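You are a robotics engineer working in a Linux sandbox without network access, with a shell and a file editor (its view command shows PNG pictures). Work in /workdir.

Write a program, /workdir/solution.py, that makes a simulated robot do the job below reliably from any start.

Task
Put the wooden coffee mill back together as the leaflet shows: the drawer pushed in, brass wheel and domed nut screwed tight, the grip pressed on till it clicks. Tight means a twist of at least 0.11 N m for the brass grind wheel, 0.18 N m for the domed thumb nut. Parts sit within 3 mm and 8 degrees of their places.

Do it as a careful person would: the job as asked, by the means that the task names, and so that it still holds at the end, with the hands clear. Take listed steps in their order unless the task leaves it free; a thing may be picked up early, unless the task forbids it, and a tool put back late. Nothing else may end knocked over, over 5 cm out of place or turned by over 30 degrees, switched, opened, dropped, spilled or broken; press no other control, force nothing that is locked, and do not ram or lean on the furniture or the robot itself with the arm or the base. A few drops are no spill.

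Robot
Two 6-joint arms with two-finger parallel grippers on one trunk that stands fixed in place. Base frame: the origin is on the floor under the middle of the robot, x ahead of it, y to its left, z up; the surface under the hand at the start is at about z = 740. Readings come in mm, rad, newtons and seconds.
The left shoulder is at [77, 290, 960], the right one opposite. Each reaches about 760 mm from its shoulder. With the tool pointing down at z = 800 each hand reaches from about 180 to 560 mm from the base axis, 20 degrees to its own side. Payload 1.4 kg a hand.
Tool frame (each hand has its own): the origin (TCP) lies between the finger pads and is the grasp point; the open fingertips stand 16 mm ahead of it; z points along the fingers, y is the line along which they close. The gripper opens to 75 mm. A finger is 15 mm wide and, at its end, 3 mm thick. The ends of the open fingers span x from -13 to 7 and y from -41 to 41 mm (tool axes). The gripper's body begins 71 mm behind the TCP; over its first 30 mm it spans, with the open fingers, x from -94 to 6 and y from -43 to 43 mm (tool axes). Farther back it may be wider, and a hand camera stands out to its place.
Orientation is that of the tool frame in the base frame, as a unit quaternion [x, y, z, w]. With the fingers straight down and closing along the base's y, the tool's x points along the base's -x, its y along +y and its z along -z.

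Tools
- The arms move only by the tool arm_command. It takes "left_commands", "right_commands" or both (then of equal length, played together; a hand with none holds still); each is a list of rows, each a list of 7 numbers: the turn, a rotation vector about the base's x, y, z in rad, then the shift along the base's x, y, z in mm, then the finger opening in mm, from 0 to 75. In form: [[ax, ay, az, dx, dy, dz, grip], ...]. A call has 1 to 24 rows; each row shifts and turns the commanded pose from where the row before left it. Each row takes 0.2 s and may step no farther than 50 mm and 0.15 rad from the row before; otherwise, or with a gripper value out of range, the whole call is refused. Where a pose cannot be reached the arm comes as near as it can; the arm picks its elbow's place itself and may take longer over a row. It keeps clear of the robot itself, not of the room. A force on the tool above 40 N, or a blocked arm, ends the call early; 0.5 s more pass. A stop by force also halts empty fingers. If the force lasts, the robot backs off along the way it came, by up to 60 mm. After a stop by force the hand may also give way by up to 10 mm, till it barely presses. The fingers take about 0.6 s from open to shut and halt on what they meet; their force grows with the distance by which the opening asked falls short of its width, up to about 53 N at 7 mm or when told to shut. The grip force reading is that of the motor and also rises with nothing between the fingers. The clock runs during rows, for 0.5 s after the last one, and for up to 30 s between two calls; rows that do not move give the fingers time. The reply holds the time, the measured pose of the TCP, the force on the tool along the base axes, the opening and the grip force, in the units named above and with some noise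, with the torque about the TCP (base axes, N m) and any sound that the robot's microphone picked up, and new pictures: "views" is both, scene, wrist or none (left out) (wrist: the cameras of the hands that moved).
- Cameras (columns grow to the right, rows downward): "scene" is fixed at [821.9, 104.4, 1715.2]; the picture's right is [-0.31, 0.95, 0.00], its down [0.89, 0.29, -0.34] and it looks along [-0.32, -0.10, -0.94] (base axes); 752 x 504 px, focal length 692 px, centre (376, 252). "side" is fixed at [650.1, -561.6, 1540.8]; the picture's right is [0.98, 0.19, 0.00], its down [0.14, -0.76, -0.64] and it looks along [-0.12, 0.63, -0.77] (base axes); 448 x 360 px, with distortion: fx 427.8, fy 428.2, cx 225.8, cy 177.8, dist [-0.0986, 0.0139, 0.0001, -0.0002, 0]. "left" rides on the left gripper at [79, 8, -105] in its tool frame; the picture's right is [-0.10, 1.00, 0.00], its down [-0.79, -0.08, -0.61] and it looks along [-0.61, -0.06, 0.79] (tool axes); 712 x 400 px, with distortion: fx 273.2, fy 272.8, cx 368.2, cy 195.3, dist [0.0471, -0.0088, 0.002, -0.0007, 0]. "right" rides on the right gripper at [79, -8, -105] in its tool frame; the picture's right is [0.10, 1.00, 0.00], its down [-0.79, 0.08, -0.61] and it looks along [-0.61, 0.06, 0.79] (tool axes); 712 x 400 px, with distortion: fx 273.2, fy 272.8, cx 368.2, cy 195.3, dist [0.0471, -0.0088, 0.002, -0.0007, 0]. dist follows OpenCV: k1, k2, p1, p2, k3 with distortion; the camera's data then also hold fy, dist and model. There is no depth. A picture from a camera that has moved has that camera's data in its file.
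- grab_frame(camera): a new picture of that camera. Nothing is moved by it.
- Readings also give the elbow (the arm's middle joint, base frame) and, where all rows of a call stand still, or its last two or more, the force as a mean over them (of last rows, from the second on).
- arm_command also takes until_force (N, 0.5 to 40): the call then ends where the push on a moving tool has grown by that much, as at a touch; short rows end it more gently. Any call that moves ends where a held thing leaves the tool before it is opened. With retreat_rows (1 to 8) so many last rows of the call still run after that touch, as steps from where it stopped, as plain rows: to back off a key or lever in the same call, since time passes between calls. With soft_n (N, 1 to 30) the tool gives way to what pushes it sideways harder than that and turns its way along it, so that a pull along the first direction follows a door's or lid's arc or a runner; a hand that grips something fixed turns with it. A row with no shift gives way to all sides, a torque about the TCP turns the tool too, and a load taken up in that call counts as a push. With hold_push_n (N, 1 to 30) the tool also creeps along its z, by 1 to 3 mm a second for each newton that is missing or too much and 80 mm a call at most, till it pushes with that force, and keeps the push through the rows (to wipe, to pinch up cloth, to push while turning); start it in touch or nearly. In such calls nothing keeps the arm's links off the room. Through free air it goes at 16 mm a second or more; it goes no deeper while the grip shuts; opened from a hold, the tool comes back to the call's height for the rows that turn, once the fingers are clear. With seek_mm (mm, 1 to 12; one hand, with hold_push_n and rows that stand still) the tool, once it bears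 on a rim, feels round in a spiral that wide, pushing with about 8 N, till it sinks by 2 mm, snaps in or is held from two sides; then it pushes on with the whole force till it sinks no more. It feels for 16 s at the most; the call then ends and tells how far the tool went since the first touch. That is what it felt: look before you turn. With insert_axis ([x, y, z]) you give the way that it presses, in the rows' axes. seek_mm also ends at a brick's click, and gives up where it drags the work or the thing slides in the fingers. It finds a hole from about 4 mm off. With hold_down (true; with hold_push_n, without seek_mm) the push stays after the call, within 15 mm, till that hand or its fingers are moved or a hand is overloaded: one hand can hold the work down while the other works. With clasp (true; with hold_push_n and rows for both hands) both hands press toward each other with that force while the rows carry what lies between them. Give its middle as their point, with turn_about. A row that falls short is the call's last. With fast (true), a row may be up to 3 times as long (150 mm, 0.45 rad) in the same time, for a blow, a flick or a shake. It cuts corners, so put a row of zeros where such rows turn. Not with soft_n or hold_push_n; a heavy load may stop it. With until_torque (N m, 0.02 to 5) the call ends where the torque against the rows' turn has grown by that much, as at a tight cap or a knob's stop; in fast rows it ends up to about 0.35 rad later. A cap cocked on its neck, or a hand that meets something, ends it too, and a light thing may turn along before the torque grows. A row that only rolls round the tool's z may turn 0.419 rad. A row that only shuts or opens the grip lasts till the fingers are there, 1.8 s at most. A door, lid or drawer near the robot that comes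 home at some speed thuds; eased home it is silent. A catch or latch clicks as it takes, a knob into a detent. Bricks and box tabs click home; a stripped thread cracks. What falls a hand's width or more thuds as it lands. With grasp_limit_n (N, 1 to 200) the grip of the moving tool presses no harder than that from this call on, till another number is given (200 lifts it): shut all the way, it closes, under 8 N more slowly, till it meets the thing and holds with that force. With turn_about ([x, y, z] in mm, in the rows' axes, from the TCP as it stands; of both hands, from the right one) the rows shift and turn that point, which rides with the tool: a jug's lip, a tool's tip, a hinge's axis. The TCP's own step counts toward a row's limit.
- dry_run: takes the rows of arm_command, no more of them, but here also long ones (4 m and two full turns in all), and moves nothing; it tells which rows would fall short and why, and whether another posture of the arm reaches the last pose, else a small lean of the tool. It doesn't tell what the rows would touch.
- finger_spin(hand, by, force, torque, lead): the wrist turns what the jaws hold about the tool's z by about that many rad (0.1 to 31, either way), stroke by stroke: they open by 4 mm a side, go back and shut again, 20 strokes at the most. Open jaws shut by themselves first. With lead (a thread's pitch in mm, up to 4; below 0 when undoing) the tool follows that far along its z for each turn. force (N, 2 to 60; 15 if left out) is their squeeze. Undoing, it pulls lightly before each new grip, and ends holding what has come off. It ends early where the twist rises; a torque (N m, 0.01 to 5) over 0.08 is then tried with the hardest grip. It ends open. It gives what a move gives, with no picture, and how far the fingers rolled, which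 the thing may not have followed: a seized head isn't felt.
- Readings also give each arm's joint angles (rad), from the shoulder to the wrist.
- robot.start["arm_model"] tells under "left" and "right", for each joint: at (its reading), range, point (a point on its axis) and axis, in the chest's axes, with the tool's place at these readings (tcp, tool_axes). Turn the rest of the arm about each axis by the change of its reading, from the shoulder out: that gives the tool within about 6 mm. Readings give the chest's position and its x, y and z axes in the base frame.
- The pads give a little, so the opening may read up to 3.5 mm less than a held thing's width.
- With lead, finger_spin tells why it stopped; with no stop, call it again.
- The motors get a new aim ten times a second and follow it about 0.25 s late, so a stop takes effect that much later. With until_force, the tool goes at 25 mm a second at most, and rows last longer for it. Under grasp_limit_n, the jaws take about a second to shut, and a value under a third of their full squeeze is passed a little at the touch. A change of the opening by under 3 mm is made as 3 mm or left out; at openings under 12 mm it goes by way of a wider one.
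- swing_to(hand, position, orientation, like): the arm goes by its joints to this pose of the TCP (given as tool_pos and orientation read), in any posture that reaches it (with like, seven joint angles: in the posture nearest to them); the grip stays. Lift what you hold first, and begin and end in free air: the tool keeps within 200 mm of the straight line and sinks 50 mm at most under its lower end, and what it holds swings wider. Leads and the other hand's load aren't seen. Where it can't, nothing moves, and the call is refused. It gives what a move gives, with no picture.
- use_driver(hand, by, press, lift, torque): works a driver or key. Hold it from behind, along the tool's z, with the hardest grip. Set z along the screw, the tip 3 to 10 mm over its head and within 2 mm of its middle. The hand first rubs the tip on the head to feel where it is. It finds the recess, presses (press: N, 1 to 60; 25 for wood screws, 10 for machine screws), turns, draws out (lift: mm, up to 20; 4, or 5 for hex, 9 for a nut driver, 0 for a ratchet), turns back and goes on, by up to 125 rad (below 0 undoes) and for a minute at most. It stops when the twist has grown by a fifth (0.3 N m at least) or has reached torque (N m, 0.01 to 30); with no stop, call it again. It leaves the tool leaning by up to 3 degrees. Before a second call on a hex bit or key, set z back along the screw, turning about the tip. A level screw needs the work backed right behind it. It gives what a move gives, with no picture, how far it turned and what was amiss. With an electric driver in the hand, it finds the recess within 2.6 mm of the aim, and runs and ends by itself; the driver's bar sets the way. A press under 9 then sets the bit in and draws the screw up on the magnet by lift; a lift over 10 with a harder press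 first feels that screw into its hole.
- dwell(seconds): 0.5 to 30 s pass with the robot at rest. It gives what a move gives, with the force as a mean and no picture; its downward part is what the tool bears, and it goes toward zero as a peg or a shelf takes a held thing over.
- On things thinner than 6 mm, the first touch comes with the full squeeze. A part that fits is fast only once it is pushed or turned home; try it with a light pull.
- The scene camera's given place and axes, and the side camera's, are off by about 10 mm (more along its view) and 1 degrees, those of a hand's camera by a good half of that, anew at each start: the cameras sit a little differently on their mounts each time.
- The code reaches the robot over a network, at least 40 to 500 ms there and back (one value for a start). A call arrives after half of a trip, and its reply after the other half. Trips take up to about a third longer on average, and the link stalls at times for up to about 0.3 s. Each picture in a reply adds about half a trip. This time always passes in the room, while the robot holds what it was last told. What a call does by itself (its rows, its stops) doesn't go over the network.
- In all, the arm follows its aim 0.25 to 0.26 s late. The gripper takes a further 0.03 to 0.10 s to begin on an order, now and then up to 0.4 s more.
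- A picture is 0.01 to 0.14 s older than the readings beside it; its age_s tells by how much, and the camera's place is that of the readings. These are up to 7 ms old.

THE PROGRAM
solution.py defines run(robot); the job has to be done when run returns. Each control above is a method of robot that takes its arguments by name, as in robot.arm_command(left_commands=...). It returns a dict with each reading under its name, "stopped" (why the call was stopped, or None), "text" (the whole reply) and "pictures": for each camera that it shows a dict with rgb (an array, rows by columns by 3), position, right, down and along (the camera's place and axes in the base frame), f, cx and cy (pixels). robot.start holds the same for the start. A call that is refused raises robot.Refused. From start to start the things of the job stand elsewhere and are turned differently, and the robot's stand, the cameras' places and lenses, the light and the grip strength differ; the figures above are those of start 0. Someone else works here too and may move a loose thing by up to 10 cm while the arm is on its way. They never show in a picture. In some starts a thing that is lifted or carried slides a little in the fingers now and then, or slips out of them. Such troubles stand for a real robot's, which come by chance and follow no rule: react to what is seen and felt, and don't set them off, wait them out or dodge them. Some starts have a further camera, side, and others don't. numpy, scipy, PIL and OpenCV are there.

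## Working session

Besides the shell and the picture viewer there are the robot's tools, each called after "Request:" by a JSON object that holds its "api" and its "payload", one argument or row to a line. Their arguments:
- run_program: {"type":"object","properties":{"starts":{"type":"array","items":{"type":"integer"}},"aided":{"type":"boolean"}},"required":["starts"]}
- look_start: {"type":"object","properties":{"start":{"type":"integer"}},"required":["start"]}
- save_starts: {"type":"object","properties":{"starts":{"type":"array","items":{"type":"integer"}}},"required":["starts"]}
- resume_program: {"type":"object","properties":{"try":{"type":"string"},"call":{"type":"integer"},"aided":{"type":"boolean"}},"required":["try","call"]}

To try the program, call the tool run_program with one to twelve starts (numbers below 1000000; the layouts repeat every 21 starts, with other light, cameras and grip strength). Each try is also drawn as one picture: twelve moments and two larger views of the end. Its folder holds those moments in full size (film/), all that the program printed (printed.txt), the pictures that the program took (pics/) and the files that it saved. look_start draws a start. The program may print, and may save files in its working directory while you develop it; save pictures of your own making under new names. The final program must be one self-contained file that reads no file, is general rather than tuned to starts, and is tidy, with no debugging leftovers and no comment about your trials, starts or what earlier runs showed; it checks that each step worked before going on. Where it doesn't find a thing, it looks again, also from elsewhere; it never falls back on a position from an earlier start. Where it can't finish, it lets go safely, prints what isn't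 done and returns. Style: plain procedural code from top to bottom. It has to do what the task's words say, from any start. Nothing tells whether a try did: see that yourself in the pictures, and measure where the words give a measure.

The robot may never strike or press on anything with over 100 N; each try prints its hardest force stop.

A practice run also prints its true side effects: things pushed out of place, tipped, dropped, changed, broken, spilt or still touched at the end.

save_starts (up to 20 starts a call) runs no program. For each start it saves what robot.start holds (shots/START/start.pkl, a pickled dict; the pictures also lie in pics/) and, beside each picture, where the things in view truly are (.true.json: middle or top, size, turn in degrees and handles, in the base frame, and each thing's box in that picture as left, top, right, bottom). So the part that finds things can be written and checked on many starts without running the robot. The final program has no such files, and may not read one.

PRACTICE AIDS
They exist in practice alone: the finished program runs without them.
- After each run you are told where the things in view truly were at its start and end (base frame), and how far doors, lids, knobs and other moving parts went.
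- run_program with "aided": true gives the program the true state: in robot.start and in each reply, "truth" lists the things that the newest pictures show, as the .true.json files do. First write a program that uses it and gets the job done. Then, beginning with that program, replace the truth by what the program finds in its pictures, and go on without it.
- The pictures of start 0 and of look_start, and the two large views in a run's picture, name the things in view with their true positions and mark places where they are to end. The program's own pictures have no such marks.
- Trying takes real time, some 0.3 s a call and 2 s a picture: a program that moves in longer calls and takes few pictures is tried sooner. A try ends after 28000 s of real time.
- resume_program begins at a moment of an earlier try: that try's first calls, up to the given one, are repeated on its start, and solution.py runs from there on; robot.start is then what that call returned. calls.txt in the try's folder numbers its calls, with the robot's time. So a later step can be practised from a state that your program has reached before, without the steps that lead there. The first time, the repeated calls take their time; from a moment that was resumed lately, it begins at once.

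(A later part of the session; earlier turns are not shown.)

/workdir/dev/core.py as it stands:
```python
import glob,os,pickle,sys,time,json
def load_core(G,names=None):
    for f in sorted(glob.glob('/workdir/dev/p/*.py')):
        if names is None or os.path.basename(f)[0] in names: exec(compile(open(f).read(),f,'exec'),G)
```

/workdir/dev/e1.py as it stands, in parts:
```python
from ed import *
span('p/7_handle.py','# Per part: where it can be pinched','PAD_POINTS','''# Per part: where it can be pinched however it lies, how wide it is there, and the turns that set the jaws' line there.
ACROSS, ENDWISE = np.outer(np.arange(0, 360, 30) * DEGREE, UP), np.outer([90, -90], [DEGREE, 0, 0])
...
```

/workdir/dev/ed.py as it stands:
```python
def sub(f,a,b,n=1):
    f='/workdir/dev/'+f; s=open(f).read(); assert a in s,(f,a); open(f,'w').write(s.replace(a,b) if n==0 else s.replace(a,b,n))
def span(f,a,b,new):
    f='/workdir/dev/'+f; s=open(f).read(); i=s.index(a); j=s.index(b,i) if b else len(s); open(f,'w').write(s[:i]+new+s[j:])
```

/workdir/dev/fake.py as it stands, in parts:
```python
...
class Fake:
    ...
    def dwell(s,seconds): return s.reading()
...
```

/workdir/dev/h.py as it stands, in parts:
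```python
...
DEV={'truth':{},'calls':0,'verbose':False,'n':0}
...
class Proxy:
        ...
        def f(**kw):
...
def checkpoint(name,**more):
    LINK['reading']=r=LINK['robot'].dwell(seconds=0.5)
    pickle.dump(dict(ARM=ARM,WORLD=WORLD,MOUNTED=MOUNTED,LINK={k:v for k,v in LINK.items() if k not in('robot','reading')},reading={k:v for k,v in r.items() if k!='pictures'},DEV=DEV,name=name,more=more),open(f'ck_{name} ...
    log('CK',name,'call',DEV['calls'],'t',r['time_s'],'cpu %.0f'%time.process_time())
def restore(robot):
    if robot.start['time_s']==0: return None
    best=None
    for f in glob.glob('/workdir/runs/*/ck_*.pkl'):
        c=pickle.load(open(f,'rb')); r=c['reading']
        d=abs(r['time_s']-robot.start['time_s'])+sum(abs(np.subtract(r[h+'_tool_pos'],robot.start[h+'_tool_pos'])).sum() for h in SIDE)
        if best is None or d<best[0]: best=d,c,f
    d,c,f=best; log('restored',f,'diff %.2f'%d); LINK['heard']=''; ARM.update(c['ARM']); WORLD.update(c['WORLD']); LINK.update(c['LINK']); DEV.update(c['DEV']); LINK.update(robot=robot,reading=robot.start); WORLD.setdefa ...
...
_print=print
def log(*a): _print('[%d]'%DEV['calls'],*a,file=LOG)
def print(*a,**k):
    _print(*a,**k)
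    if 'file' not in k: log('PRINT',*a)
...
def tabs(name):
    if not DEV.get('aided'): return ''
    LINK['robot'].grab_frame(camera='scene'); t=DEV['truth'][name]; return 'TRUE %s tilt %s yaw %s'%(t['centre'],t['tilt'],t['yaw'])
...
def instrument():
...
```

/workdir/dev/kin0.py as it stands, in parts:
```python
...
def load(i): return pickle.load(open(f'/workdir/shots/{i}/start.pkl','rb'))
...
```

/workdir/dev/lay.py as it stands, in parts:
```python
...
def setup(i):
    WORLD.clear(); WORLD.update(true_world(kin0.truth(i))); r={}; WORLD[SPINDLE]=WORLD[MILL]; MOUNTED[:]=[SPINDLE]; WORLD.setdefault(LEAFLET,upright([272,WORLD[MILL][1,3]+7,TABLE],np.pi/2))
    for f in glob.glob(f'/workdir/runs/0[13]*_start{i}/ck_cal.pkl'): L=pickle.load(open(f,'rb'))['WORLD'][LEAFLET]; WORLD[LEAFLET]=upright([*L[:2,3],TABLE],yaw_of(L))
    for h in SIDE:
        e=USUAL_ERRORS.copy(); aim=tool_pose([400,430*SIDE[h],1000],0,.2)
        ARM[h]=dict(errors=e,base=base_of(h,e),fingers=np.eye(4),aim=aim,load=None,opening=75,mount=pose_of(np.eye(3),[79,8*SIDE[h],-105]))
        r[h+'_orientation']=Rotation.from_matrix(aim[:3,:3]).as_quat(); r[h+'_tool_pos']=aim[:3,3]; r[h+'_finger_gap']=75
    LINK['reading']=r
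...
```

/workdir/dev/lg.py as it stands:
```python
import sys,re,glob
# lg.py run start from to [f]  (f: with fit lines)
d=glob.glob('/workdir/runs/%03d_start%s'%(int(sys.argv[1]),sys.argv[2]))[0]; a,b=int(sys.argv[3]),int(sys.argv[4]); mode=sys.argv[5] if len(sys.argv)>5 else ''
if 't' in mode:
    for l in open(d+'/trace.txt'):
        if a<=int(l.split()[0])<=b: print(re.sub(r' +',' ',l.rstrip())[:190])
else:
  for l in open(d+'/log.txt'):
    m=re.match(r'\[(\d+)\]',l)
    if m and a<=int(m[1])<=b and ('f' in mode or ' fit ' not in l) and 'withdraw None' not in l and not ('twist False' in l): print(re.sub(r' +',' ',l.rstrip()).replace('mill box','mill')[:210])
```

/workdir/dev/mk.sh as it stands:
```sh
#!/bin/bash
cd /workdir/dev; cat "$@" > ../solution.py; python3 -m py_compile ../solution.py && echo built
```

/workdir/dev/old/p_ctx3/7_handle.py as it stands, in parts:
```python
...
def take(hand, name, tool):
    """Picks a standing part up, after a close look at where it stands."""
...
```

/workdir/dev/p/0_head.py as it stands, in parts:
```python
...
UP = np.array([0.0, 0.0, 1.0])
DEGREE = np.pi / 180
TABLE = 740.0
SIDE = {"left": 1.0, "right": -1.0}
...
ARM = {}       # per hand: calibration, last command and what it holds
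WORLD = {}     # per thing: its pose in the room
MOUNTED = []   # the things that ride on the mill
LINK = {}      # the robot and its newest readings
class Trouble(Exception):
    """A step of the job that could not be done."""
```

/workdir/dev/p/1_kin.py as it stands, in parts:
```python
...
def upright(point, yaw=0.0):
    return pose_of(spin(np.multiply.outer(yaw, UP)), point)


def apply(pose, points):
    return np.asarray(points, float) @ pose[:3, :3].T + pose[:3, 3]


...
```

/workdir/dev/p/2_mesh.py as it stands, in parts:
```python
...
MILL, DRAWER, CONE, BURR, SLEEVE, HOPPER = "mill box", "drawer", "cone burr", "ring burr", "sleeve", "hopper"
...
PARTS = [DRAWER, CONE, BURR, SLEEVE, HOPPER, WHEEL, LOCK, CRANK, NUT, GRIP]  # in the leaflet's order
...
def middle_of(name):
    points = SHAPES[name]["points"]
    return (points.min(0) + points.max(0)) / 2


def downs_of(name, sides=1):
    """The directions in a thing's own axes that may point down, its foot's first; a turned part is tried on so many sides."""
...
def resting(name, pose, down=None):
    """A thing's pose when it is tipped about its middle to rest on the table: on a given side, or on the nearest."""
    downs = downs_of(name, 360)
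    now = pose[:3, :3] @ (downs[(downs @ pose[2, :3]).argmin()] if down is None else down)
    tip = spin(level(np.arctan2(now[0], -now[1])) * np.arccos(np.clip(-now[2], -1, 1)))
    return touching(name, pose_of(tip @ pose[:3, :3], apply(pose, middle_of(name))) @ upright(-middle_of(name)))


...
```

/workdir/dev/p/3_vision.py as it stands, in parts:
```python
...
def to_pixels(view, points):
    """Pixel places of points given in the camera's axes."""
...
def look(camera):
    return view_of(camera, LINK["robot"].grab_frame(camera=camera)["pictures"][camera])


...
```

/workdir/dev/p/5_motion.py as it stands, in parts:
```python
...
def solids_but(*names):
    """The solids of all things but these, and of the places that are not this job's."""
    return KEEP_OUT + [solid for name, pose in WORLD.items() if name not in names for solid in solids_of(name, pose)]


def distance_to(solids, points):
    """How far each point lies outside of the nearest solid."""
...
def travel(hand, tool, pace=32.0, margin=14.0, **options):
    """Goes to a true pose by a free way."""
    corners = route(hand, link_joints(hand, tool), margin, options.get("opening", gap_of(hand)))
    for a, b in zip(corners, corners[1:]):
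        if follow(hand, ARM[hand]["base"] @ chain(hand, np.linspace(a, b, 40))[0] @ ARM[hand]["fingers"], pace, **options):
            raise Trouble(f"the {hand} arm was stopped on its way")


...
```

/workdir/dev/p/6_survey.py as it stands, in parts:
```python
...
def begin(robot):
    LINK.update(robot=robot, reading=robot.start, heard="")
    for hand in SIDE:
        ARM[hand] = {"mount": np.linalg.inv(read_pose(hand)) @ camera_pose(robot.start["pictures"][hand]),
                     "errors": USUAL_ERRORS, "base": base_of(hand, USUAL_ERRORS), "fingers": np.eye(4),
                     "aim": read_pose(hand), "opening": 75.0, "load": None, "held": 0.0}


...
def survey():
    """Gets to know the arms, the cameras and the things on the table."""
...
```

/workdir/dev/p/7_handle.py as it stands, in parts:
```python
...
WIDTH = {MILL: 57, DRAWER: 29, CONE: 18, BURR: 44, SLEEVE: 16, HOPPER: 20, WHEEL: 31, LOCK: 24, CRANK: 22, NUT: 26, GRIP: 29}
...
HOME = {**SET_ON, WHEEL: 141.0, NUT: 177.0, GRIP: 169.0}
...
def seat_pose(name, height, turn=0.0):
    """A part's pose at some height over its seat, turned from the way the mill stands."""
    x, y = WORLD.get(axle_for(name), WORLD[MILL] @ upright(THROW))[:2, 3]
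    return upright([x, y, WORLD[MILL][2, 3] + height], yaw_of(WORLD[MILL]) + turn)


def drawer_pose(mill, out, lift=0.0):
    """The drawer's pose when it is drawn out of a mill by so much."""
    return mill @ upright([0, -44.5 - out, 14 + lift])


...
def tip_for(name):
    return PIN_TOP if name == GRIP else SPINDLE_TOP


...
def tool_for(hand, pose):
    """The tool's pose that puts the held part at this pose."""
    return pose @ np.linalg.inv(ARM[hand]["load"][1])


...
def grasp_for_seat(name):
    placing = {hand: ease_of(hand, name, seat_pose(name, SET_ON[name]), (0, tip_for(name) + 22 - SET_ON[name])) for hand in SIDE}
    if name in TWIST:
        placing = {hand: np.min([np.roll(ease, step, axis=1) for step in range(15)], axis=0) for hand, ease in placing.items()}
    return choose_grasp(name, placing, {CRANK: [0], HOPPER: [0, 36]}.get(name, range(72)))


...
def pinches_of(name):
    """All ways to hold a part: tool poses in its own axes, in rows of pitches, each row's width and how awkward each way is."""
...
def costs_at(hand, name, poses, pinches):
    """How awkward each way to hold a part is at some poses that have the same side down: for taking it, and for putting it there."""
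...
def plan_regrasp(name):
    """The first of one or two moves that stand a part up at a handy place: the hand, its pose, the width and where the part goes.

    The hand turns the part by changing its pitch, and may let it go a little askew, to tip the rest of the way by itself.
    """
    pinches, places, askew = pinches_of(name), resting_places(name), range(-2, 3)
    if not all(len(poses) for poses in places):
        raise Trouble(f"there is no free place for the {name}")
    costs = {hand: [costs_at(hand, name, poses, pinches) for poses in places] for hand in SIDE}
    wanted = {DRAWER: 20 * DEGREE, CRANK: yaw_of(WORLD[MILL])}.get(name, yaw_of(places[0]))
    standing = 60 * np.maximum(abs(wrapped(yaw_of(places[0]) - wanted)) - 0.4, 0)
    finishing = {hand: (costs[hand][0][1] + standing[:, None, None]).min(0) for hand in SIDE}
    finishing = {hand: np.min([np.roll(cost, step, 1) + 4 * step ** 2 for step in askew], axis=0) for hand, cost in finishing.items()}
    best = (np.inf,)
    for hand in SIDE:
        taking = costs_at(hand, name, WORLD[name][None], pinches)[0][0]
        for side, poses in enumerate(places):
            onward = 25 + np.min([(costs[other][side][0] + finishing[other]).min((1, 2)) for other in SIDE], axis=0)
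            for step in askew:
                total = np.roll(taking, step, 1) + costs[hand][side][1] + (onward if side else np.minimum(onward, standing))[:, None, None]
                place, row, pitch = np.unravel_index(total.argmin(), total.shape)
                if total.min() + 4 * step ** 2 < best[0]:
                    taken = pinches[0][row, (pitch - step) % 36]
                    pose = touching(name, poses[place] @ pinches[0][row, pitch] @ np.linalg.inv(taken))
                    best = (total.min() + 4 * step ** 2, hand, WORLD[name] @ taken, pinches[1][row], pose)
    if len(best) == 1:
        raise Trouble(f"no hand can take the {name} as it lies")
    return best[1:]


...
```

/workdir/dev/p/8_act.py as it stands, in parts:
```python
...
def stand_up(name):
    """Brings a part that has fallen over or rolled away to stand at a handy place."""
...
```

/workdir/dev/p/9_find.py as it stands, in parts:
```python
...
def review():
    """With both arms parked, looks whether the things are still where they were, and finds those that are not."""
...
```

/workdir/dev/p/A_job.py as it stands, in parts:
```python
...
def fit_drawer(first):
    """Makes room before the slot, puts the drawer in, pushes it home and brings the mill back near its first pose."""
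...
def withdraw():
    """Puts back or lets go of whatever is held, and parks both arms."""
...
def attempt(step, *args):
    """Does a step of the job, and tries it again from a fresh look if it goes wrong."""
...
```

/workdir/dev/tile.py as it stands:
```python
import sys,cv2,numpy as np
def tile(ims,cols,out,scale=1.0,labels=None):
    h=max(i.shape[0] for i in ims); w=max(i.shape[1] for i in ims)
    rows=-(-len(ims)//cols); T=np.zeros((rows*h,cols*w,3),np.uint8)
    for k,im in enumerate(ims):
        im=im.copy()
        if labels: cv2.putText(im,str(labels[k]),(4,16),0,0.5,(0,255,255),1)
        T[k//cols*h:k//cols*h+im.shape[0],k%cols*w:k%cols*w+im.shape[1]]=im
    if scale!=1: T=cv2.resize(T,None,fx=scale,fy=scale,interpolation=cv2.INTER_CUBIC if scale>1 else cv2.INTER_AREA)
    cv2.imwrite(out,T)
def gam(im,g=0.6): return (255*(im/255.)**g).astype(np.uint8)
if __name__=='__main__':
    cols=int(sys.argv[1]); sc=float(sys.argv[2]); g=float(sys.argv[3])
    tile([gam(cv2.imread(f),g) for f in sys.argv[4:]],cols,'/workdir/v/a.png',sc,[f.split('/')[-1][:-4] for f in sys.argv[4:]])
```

```bash
cd /workdir/dev; PYTHONPATH=. python3 - <<'E'
from ed import *
sub('p/7_handle.py','onward = 25 + np.min','onward = 80 + np.min')
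E
cat > e23.py <<'E'
def run(robot):
    robot=Proxy(robot); done=restore(robot); DEV['aided']=bool(DEV['truth']); instrument()
    rng=np.random.default_rng(int(abs(robot.start['left_tool_pos'][0])*100)+SEED)
    inner=robot.r
    class Dropper:
        Refused=inner.Refused
        def __getattr__(s,k): return getattr(inner,k)
        def arm_command(s,**kw):
            h='left' if 'left_commands' in kw else 'right'; rows=kw[h+'_commands']
            if DEV.get('drop') and ARM[h]['load'] and sys._getframe(4).f_code.co_name=='travel' and len(rows)>7:
                k=int(rng.integers(3,len(rows)-3)); DEV['drop']=False
                for r in rows[k:k+3]: r[6]=ARM[h]['held']+12
                rows+=[[0]*7]*min(3,24-len(rows)); log('DROP at',k,len(rows))
            return inner.arm_command(**kw)
    robot.r=Dropper()
    if done is None:
        begin(robot); survey(); LINK['first']=WORLD[MILL]; checkpoint('cal'); attempt(fit_drawer,LINK['first']); checkpoint('drawer'); done='drawer'
    names=[n.replace(' ','_') for n in PARTS]
    for name in PARTS[names.index(done)+1 if done in names else 0:]:
        try:
            withdraw(); review(); DEV['drop']=True
            try:
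                if name==DRAWER: fit_drawer(LINK['first'])
                else:
                    _,hand,tool,turn=grasp_for_seat(name); take(hand,name,tool,WIDTH[name]); travel(hand,tool_for(hand,seat_pose(name,tip_for(name)+28,turn)),20)
            except Trouble as e: log('got',e)
            DEV['drop']=False; withdraw(); LINK['robot'].dwell(seconds=2); fell=tabs(name); log('FELL',name,fell,'mill',WORLD[MILL][:2,3]); cv2.imwrite('fell_%s.jpg'%name.split()[-1],look('scene')['rgb'][...,::-1]); checkpoint('fell_'+name.split()[-1])
            def up(name):
                if name not in WORLD: raise Trouble('not found')
                stand_up(name)
            def tries(f,*a):
                for left in (2,1,0):
                    try: withdraw(); review(); return f(*a)
                    except Trouble as e:
                        log('again',e)
                        if not left: raise
            try:
                tries(up,name); _print('  OK',name,fell[5:],'>',tabs(name)[5:])
            except Trouble as e: _print('  FAIL',name,fell[5:],e,tabs(name)[5:]); continue
            if name in (CONE,BURR,SLEEVE,HOPPER): tries(fit_part,name)
        except Exception: print('FAILED in',name,DEV['calls'],traceback.format_exc()[-200:])
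E
echo 'SEED=0' > seed.py; ./mk.sh p/*.py h.py seed.py e23.py; grep -h "CK drawer" ../runs/047_start{3,12,1,5,9,15}/log.txt
```

```text
built
[166] CK drawer call 166 t 391.7 cpu 69
[142] CK drawer call 142 t 293.7 cpu 57
[151] CK drawer call 151 t 330.6 cpu 61
[134] CK drawer call 134 t 322.7 cpu 62
[135] CK drawer call 135 t 281.9 cpu 61
[151] CK drawer call 151 t 332.1 cpu 62
```

Request:
{"api": "resume_program", "payload": {
  "try": "047_start3",
  "call": 166,
  "aided": true
}}

```text
start 3: the program ran to its end; ended at 2440 s after 679 calls; force stops 0; side effects: none; picture: runs/048_start3/film.png
truly, at the start (base frame, mm): table mill box middle [500.0, -14.0, 835.0], turned 84.0 degrees; cone burr middle [608.0, -64.0, 753.0], turned 64.0 degrees; ring burr middle [473.0, -151.0, 750.0], turned 81.0 degrees; white sleeve middle [514.0, -216.0, 751.0], turned 65.0 degrees; green hopper middle [440.0, -246.0, 764.0], turned 99.0 degrees; red lock ring middle [519.0, 233.0, 744.0], turned 82.0 degrees; black crank middle [564.0, 133.0, 751.0], turned 102.0 degrees; grounds tray middle [743.0, -79.0, 759.0], turned 8.0 degrees; brass grind wheel middle [404.0, 91.0, 746.0], turned 96.0 degrees; domed thumb nut middle [624.0, 44.0, 751.0], turned 70.0 degrees; wooden crank grip middle [502.0, 105.0, 759.0], turned 50.0 degrees; leaflet middle [261.0, -620.0, 873.0], turned 90.0 degrees; blue clock rim middle [490.0, -415.0, 749.0], turned 90.0 degrees; tide clock case middle [515.0, -620.0, 760.0], turned 90.0 degrees; deck board middle [380.0, 730.0, 747.0], turned 180.0 degrees
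truly, at the end (base frame, mm): table mill box middle [498.0, -13.0, 835.0], turned 83.0 degrees; cone burr middle [499.0, -13.0, 838.0], turned -147.0 degrees; ring burr middle [499.0, -14.0, 835.0], turned 111.0 degrees; white sleeve middle [499.0, -13.0, 862.0], turned 99.0 degrees; green hopper middle [499.0, -14.0, 855.0], turned 82.0 degrees; red lock ring middle [552.0, 84.0, 751.0], turned -142.0 degrees; black crank middle [589.0, 32.0, 751.0], turned 88.0 degrees; grounds tray middle [519.0, -16.0, 773.0], turned 83.0 degrees; brass grind wheel middle [410.0, 184.0, 746.0], turned 121.0 degrees; domed thumb nut middle [608.0, 10.0, 751.0], turned 80.0 degrees; wooden crank grip middle [523.0, 90.0, 759.0], turned 40.0 degrees; blue clock rim middle [490.0, -415.0, 749.0], turned 90.0 degrees; leaflet middle [261.0, -620.0, 873.0], turned 90.0 degrees; red clock hand middle [633.0, -393.0, 746.0], turned 160.0 degrees; tide clock case middle [515.0, -620.0, 760.0], turned 90.0 degrees; clock cell middle [644.0, -485.0, 755.0], turned 90.0 degrees
  OK cone burr [620.0, -110.0, 751.0] tilt 104 yaw -88.0 > [644.0, -87.0, 753.0] tilt 0 yaw -145.0
  OK ring burr [477.0, -153.0, 750.0] tilt 180 yaw 124.0 > [477.0, -153.0, 750.0] tilt 180 yaw 124.0
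  OK sleeve [531.0, -193.0, 751.0] tilt 0 yaw 66.0 > [531.0, -193.0, 751.0] tilt 0 yaw 66.0
  OK hopper [496.0, -195.0, 764.0] tilt 0 yaw 97.0 > [496.0, -195.0, 764.0] tilt 0 yaw 97.0
  OK brass wheel [410.0, 184.0, 746.0] tilt 0 yaw 121.0 > [410.0, 184.0, 746.0] tilt 0 yaw 121.0
  FAIL lock ring [553.0, 85.0, 751.0] tilt 90 yaw -139.0 no hand can take the lock ring as it lies [553.0, 85.0, 751.0] tilt 90 yaw -139.0
  FAIL crank [589.0, 32.0, 751.0] tilt 0 yaw 88.0 no hand can take the crank as it lies [589.0, 32.0, 751.0] tilt 0 yaw 88.0
  FAIL domed nut [608.0, 10.0, 751.0] tilt 0 yaw 80.0 no hand can take the domed nut as it lies [608.0, 10.0, 751.0] tilt 0 yaw 80.0
The domed nut is not seen on the table.
  OK grip [523.0, 90.0, 759.0] tilt 0 yaw 40.0 > [523.0, 90.0, 759.0] tilt 0 yaw 40.0
```

```bash
cd /workdir/dev; python3 lg.py 48 3 166 700 | grep -v "overlook\|shut at\|CK\|hold \|took" | head -90; R=../runs/048_start3; python3 tile.py 3 0.8 0.8 $R/fell_burr.jpg $R/fell_ring.jpg $R/fell_crank.jpg; ls $R | head -50
```

```text
[167] take cone burr right hd 75 p 46 [601.7 -62.4 740. ] lean 0 cpu 1
[176] DROP at 6 21
[176] EXTRA {'heard': 'thud'}
[176] got the cone burr slipped out of the fingers
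[179] FELL cone burr TRUE [620.0, -110.0, 751.0] tilt 104 yaw -88.0 mill [491.9 -12.1]
[200] cands cone burr 1 | 0.37 0.85 [ 615. -107.] 106 | 0.30 0.62 [ 617. -105.] 0 | 0.21 0.46 [ 618. -101.] 180 | 0.21 0.66 [623. -98.] 106
[200] cands cone burr 8 | 0.27 0.66 [ 617. -107.] 0 | 0.27 0.68 [ 612. -107.] 106 | 0.26 0.66 [ 612. -109.] 106 | 0.26 0.64 [ 618. -106.] 0
[205] cands cone burr 2 | 0.37 0.92 [ 615. -109.] 106 | 0.28 0.75 [ 614. -108.] 106 | 0.17 0.66 [ 618. -106.] 0 | 0.16 0.59 [ 614. -111.] 180
[206] examined cone burr True [ 614.6 -108.6 751.9] 106 TRUE [620.0, -110.0, 751.0] tilt 104 yaw -88.0
[206] regrasp cone burr right hd 33 p 41 w 30 to [ 600. -200. 752.] lean 106 hd 80 p 41 cpu 85
[206] take cone burr right hd 33 p 41 [ 625.2 -101.8 755.4] lean 106 cpu 85
[220] put down [ 602.2 -187.7 755.5]
[221] regrasp cone burr right hd -99 p -31 w 30 to [ 602.6 -197.8 757.4] lean 20 hd 40 p 55 cpu 105
[221] take cone burr right hd -99 p -31 [ 602. -188. 754.8] lean 106 cpu 105
[224] again the cone burr is not where it was
[244] cands cone burr 1 | 0.24 0.61 [ 602. -198.] 106 | 0.19 0.58 [ 602. -194.] 0 | 0.18 0.66 [ 309. -263.] 106 | 0.15 0.48 [ 327. -258.] 180
[244] cands cone burr 8 | 0.25 0.60 [ 602. -194.] 106 | 0.23 0.63 [ 601. -195.] 0 | 0.23 0.58 [ 599. -195.] 0 | 0.22 0.60 [ 602. -194.] 106
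[249] cands cone burr 2 | 0.38 0.92 [ 600. -200.] 106 | 0.31 0.92 [ 600. -200.] 106
[250] examined cone burr True [ 599.8 -199.9 751.7] 106 TRUE [606.0, -201.0, 751.0] tilt 104 yaw -38.0
[250] regrasp cone burr right hd -8 p 15 jaw 16 w 26 to [ 599.8 -199.9 752. ] lean 106 hd -10 p 15 jaw 16 cpu 182
[250] take cone burr right hd -8 p 15 jaw 16 [ 601.6 -187.5 755.2] lean 106 cpu 182
[258] unsettled [-2. 0.6 -1.8]
[266] put down [ 602. -187.6 755.5]
[267] regrasp cone burr right hd -99 p -31 w 18 to [638.6 -82.4 757.4] lean 20 hd 60 p 55 cpu 204
[267] take cone burr right hd -99 p -31 [ 602. -188.2 756.1] lean 106 cpu 204
[281] put down [636.4 -86.2 745.1]
[284] take cone burr right hd 35 p 43 [638.4 -85.8 740. ] lean 0 cpu 205
[291] ease 130
[312] lower True [ 0.7 0.3 85.8] yaw -25.1 lean 0.1 TRUE cone burr [ 0.1 -1. 85. ] yaw -230.0 tilt 0 | mill [498. -13.] 83.0 0
[317] seated cone burr 0.6 [ 0.6 0.1 85.6] yaw -25.1 lean 0.2 TRUE cone burr [ 0.1 -1. 85. ] yaw -230.0 tilt 0 | mill [498. -13.] 83.0 0
[321] take ring burr right hd 45 p 43 [ 467.1 -149.8 740. ] lean 0 cpu 207
[328] DROP at 5 17
[328] got the ring burr slipped out of the fingers
[331] FELL ring burr TRUE [477.0, -153.0, 750.0] tilt 180 yaw 124.0 mill [491.3 -14. ]
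[352] cands ring burr 1 | 0.51 0.94 [ 471. -152.] 0 | 0.15 0.43 [ 471. -157.] 90
[352] cands ring burr 8 | 0.52 0.93 [ 472. -152.] 0 | 0.49 0.93 [ 472. -152.] 0 | 0.32 0.93 [ 472. -152.] 0 | 0.16 0.36 [ 466. -161.] 90
[357] cands ring burr 2 | 0.46 0.86 [ 472. -152.] 0 | 0.45 0.86 [ 472. -152.] 0
[358] examined ring burr True [ 472.1 -152. 749.8] 0 TRUE [477.0, -153.0, 750.0] tilt 180 yaw 124.0
[360] take ring burr right hd 45 p 43 [ 471.1 -152.2 740. ] lean 0 cpu 224
[366] ease 113
[386] lower True [-0.2 -0.7 86.2] yaw -95.2 lean 0.3 TRUE ring burr [-0.9 -1.1 85. ] yaw 28.0 tilt 180 | mill [498. -13.] 83.0 0
[391] seated ring burr 1.3 [ 0. -0. 86.3] yaw -95.1 lean 0.2 TRUE ring burr [-0.9 -1.1 85. ] yaw 28.0 tilt 180 | mill [498. -13.] 83.0 0
[394] take sleeve right hd 20 p 37 [ 507.7 -214.7 740. ] lean 0 cpu 226
[404] DROP at 3 24
[404] got the sleeve slipped out of the fingers
[407] FELL sleeve TRUE [531.0, -193.0, 751.0] tilt 0 yaw 66.0 mill [491.5 -13.4]
[428] cands sleeve 1 | 0.36 0.97 [ 526. -191.] 0 | 0.19 0.57 [ 523. -193.] 90
[428] cands sleeve 8 | 0.30 0.93 [ 526. -191.] 0 | 0.16 0.47 [ 526. -190.] 90
[433] cands sleeve 2 | 0.42 0.94 [ 526. -192.] 0 | 0.38 0.95 [ 526. -192.] 0 | 0.18 0.60 [ 529. -194.] 90
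[434] examined sleeve True [ 526.2 -192.1 751. ] 0 TRUE [531.0, -193.0, 751.0] tilt 0 yaw 66.0
[436] take sleeve right hd 0 p 40 [ 525.6 -191.9 740. ] lean 0 cpu 274
[443] ease 128
[462] lower True [ 1.1 -0.1 112.1] yaw -50.1 lean 0.2 TRUE sleeve [ 0. 0. 111.] yaw 16.0 tilt 3 | mill [498. -13.] 83.0 0
[467] seated sleeve 0.5 [ 0.7 0.1 111.5] yaw -50.0 lean 0.7 TRUE sleeve [ 0.1 -1. 111. ] yaw 16.0 tilt 0 | mill [498. -13.] 83.0 0
[471] take hopper right hd 84 p 37 [ 433.3 -245.3 740. ] lean 0 cpu 276
[480] DROP at 5 18
[481] got the hopper slipped out of the fingers
[484] FELL hopper TRUE [496.0, -195.0, 764.0] tilt 0 yaw 97.0 mill [491.3 -13.9]
[505] cands hopper 1 | 0.39 0.78 [ 490. -193.] 0
[505] cands hopper 8 | 0.41 0.78 [ 490. -193.] 0 | 0.40 0.78 [ 490. -193.] 0 | 0.37 0.78 [ 490. -193.] 0
[510] cands hopper 2
[511] examined hopper False TRUE [496.0, -195.0, 764.0] tilt 0 yaw 97.0
[516] cands hopper 2 | 0.19 0.73 [ 490. -194.] 0
[517] examined hopper True [ 490.4 -193.8 764.6] 0 TRUE [496.0, -195.0, 764.0] tilt 0 yaw 97.0
[519] take hopper right hd 83 p 37 [ 489.6 -194. 740. ] lean 0 cpu 333
[526] ease 121
[548] lower True [ 1. -0.7 92.2] yaw 179.9 lean 0.4 TRUE hopper [ 0.1 -1. 91. ] yaw 2.0 tilt 1 | mill [498. -13.] 83.0 0
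[553] seated hopper 0.8 [ 0.8 -0.3 91.8] yaw -177.1 lean 0.2 TRUE hopper [ 0.1 -1. 91. ] yaw 2.0 tilt 0 | mill [498. -13.] 83.0 0
[562] seated hopper 0.9 [ 0.3 -0.3 91.9] yaw -179.8 lean 0.2 TRUE hopper [-0.9 -1.1 91. ] yaw -1.0 tilt 0 | mill [498. -13.] 83.0 0
[565] take brass wheel left hd -70 p 37 [397.4 92.1 740. ] lean 0 cpu 337
[576] DROP at 10 17
[576] EXTRA {'heard': 'thud'}
[576] got the brass wheel slipped out of the fingers
[579] FELL brass wheel TRUE [410.0, 184.0, 746.0] tilt 0 yaw 121.0 mill [491.2 -13.1]
[600] cands brass wheel 1 | 0.40 1.00 [402. 186.] 0
[600] cands brass wheel 8 | 0.22 1.00 [402. 186.] 0
[605] cands brass wheel 2 | 0.46 0.92 [402. 187.] 0 | 0.42 0.89 [402. 187.] 0
[606] examined brass wheel True [402.5 187. 746.3] 0 TRUE [410.0, 184.0, 746.0] tilt 0 yaw 121.0
[606] cands grip 1 | 0.28 0.94 [511. 103.] 0 | 0.18 0.63 [511. 106.] 180
[606] cands grip 8 | 0.50 0.93 [511. 103.] 0 | 0.46 0.95 [511. 103.] 0 | 0.39 0.93 [511. 103.] 0 | 0.25 0.92 [511. 103.] 0
[611] cands grip 2 | 0.42 0.95 [511. 103.] 0 | 0.22 0.95 [511. 103.] 0
[612] examined grip True [510.7 102.7 758.6] 0 TRUE [517.0, 101.0, 759.0] tilt 0 yaw 41.0
[614] take lock ring left hd -10 p 40 [511.3 235. 740. ] lean 0 cpu 359
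[623] DROP at 15 23
[623] got the lock ring slipped out of the fingers
[626] FELL lock ring TRUE [553.0, 85.0, 751.0] tilt 90 yaw -139.0 mill [490.8 -13.2]
[647] cands lock ring 1 | 0.19 0.94 [547. 88.] 90
[647] cands lock ring 8 | 0.19 0.94 [546. 88.] 90 | 0.18 0.94 [547. 88.] 90 | 0.18 0.95 [547. 88.] 90
[652] cands lock ring 2 | 0.21 0.96 [547. 87.] 90
[653] examined lock ring True [547.3 87.3 751.7] 90 TRUE [553.0, 85.0, 751.0] tilt 90 yaw -139.0
calls.txt
ck_fell_burr.pkl
ck_fell_crank.pkl
ck_fell_grip.pkl
ck_fell_hopper.pkl
ck_fell_nut.pkl
ck_fell_ring.pkl
ck_fell_sleeve.pkl
ck_fell_wheel.pkl
fell_burr.jpg
fell_crank.jpg
fell_grip.jpg
fell_hopper.jpg
fell_nut.jpg
fell_ring.jpg
fell_sleeve.jpg
fell_wheel.jpg
film
film.png
fit_170_burr.pkl
fit_205_burr.pkl
fit_208_burr.pkl
fit_220_burr.pkl
fit_224_burr.pkl
fit_249_burr.pkl
fit_252_burr.pkl
fit_266_burr.pkl
fit_270_burr.pkl
fit_281_burr.pkl
fit_286_burr.pkl
fit_297_box.pkl
fit_316_box.pkl
fit_323_burr.pkl
fit_357_burr.pkl
fit_362_burr.pkl
fit_372_box.pkl
fit_390_box.pkl
fit_399_sleeve.pkl
fit_433_sleeve.pkl
fit_438_sleeve.pkl
fit_449_box.pkl
fit_466_box.pkl
fit_473_hopper.pkl
fit_510_hopper.pkl
fit_516_hopper.pkl
fit_521_hopper.pkl
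fit_534_box.pkl
fit_552_box.pkl
fit_561_box.pkl
fit_567_wheel.pkl
```

View /workdir/v/a.png

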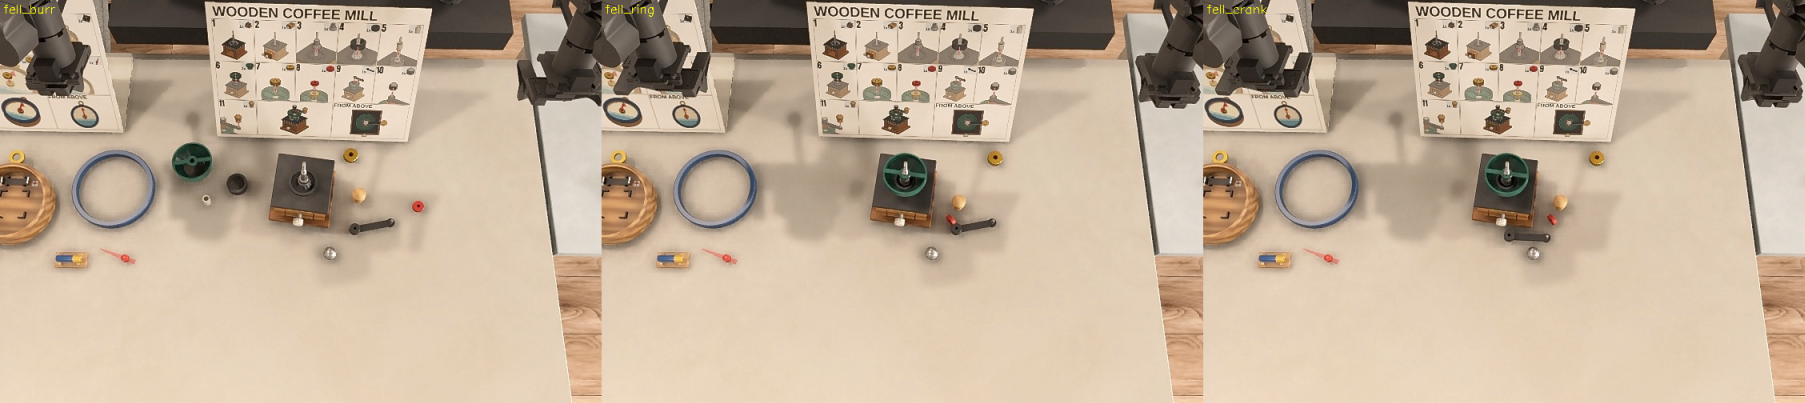

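```bash
cd /workdir/dev; cat > t55.py <<'E'
from lay import *
import sys
ims=[]
for f in sys.argv[1:]:
    D=pickle.load(open(f,'rb')); n=list(D['poses'])[0]; P=D['result'][0][n]
    for v in D['views'][:2]:
        c=to_pixels(v,apply(np.linalg.inv(v['pose'])@P,middle_of(n))).astype(int); r=50
        im=np.pad(v['rgb'],((r,r),(r,r),(0,0)))[c[1]:c[1]+2*r,c[0]:c[0]+2*r][::-1,::-1]
        ims.append(cv2.resize((255*(im[...,::-1]/255.)**.55).astype(np.uint8),(360,360),interpolation=cv2.INTER_CUBIC))
while len(ims)%4: ims.append(ims[0]*0)
cv2.imwrite('/workdir/v/a.png',np.vstack([np.hstack(ims[i:i+4]) for i in range(0,len(ims),4)]))
E
R=../runs/048_start3; python3 t55.py $R/fit_323_burr.pkl $R/fit_357_burr.pkl $R/fit_362_burr.pkl $R/fit_567_wheel.pkl $R/fit_605_wheel.pkl $R/fit_61*_ring.pkl
```

```text
(no output)
```

View /workdir/v/a.png

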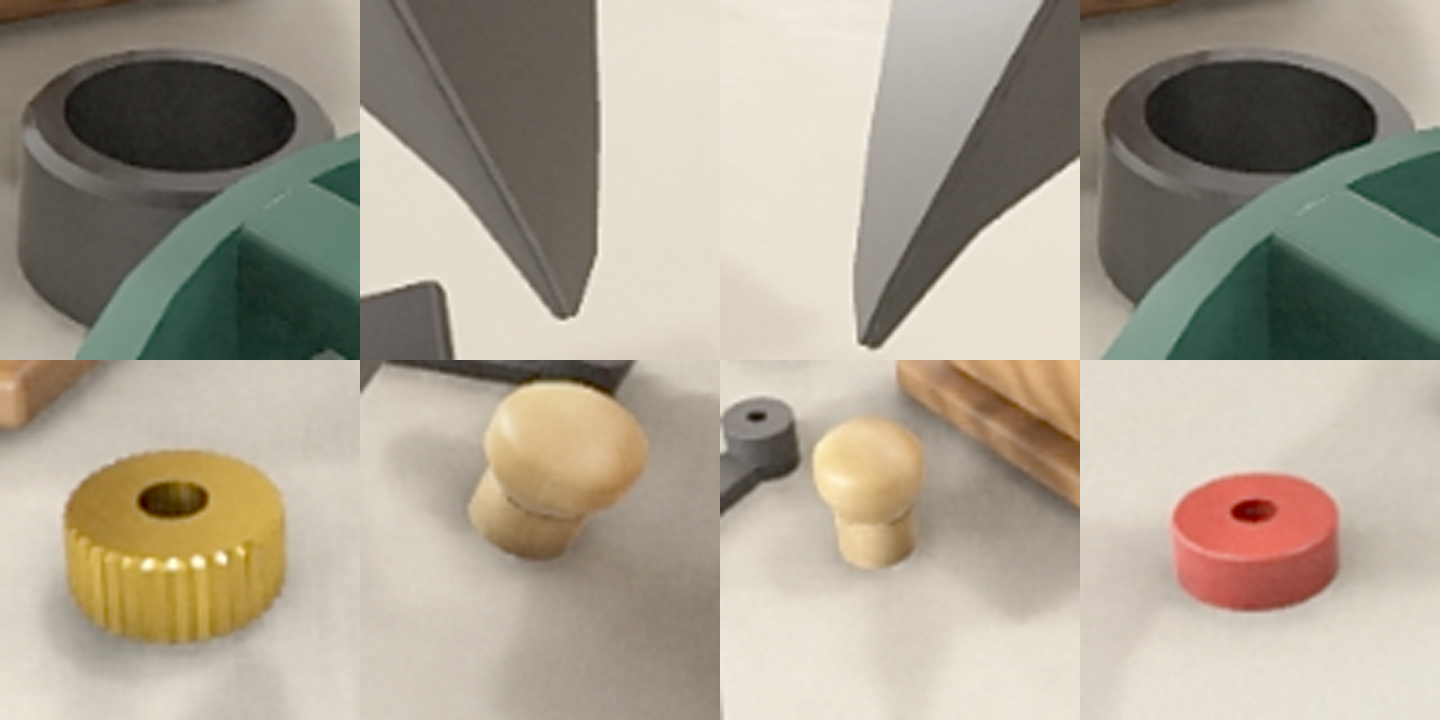

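```bash
cd /workdir/dev; cat > t56.py <<'E'
from lay import *
setup(3); name=PARTS[int(sys.argv[1])]; down=downs_of(name)[int(sys.argv[2])]
for n in PARTS: del WORLD[n]
for e in PARTS[:5]: WORLD[e]=drawer_pose(WORLD[MILL],0) if e==DRAWER else seat_pose(e,HOME[e]); MOUNTED.append(e)
pin=pinches_of(name); m=WORLD[MILL][:3,3]; print(m)
yaws=np.arange(0,360,72)*DEGREE if sys.argv[2]!='0' else np.zeros(1)
for dx in range(-140,221,20):
    spots=np.array([[m[0]+dx,m[1]+dy,0] for dy in range(-160,161,20)])
    P=upright(spots[:,None],yaws).reshape(-1,4,4)@resting(name,upright(-middle_of(name)),down)
    ok=np.any([np.isfinite(costs_at(h,name,P,pin)[0]).any((1,2)) for h in SIDE],0).reshape(len(spots),-1).sum(1)
    inside=distance_to(solids_but(name),spots+(TABLE+5)*UP)<10
    print('%4d '%dx+' '.join('M' if i else '.' if o==len(yaws) else str(len(yaws)-o) for o,i in zip(ok,inside)),flush=True)
E
(OMP_NUM_THREADS=1 python3 t56.py 8 0 > /tmp/a1.txt 2>&1 & OMP_NUM_THREADS=1 python3 t56.py 3 1 > /tmp/a2.txt 2>&1; wait); paste /tmp/a1.txt /tmp/a2.txt
```

```text
[500. -14. 740.]	[500. -14. 740.]
-140 M M M M M M M M M M M M M M M M M	-140 M M M M M M M M M M M M M M M M M
-120 . . . . . . 1 1 . . . 1 . . . . .	-120 . . . . 1 1 1 1 1 2 3 4 3 2 2 . .
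-100 . . . . . . . . . . . . . . . . .	-100 . . . . . . . . . . . . . . . . .
 -80 . . . . . . 1 1 1 1 1 . . . . . .	 -80 . . . . . 3 4 4 5 4 4 . . . . . .
 -60 . . . . . M M M M M M M . . . . .	 -60 . . . . . M M M M M M M . . . . .
 -40 . . . . . M M M M M M M . . . . .	 -40 . . . . . M M M M M M M 3 . . . .
 -20 . . . . . M M M M M M M . . . . .	 -20 . . . . . M M M M M M M 1 . . . .
   0 . . . . . M M M M M M M . . . . .	   0 . . . . . M M M M M M M 2 . . . .
  20 . . . . . M M M M M M M . . . . .	  20 . . . . 2 M M M M M M M . . . . .
  40 . . . . . M M M M M M M . . . . .	  40 . . . . 3 M M M M M M M 1 . . . .
  60 . . . . . M M M M M M M . . . . .	  60 . . . . 3 M M M M M M M 1 . . . .
  80 . . . . . 1 1 1 1 1 1 1 . . . . .	  80 . . . . 1 3 5 5 5 5 5 5 1 . . . .
 100 . . . . . . 1 1 1 1 1 . . . . . .	 100 . . . . . 1 4 4 5 5 5 3 2 . . . .
 120 . . . . . . . 1 1 1 . . . . . . .	 120 . . . . . . 3 3 4 5 3 2 1 . . . .
 140 . . . . . . . . . 1 . . . . . . .	 140 . . . . . 1 1 2 3 5 3 2 1 . . . .
 160 . . . . . . . . . . 1 . . . . . .	 160 . . . 1 1 2 2 3 3 4 4 3 2 2 1 1 .
 180 . . . . . . . . . 1 1 . . . . . .	 180 . . . 1 1 2 2 3 3 5 5 4 3 2 2 1 1
 200 . . . . . . . . . 1 1 1 1 . . . .	 200 . . 1 1 1 3 3 4 4 5 5 5 4 4 2 2 1
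 220 . . . . . . . 1 1 1 1 1 1 . . . .	 220 1 1 2 2 2 3 4 5 5 5 5 5 4 4 3 3 2
```

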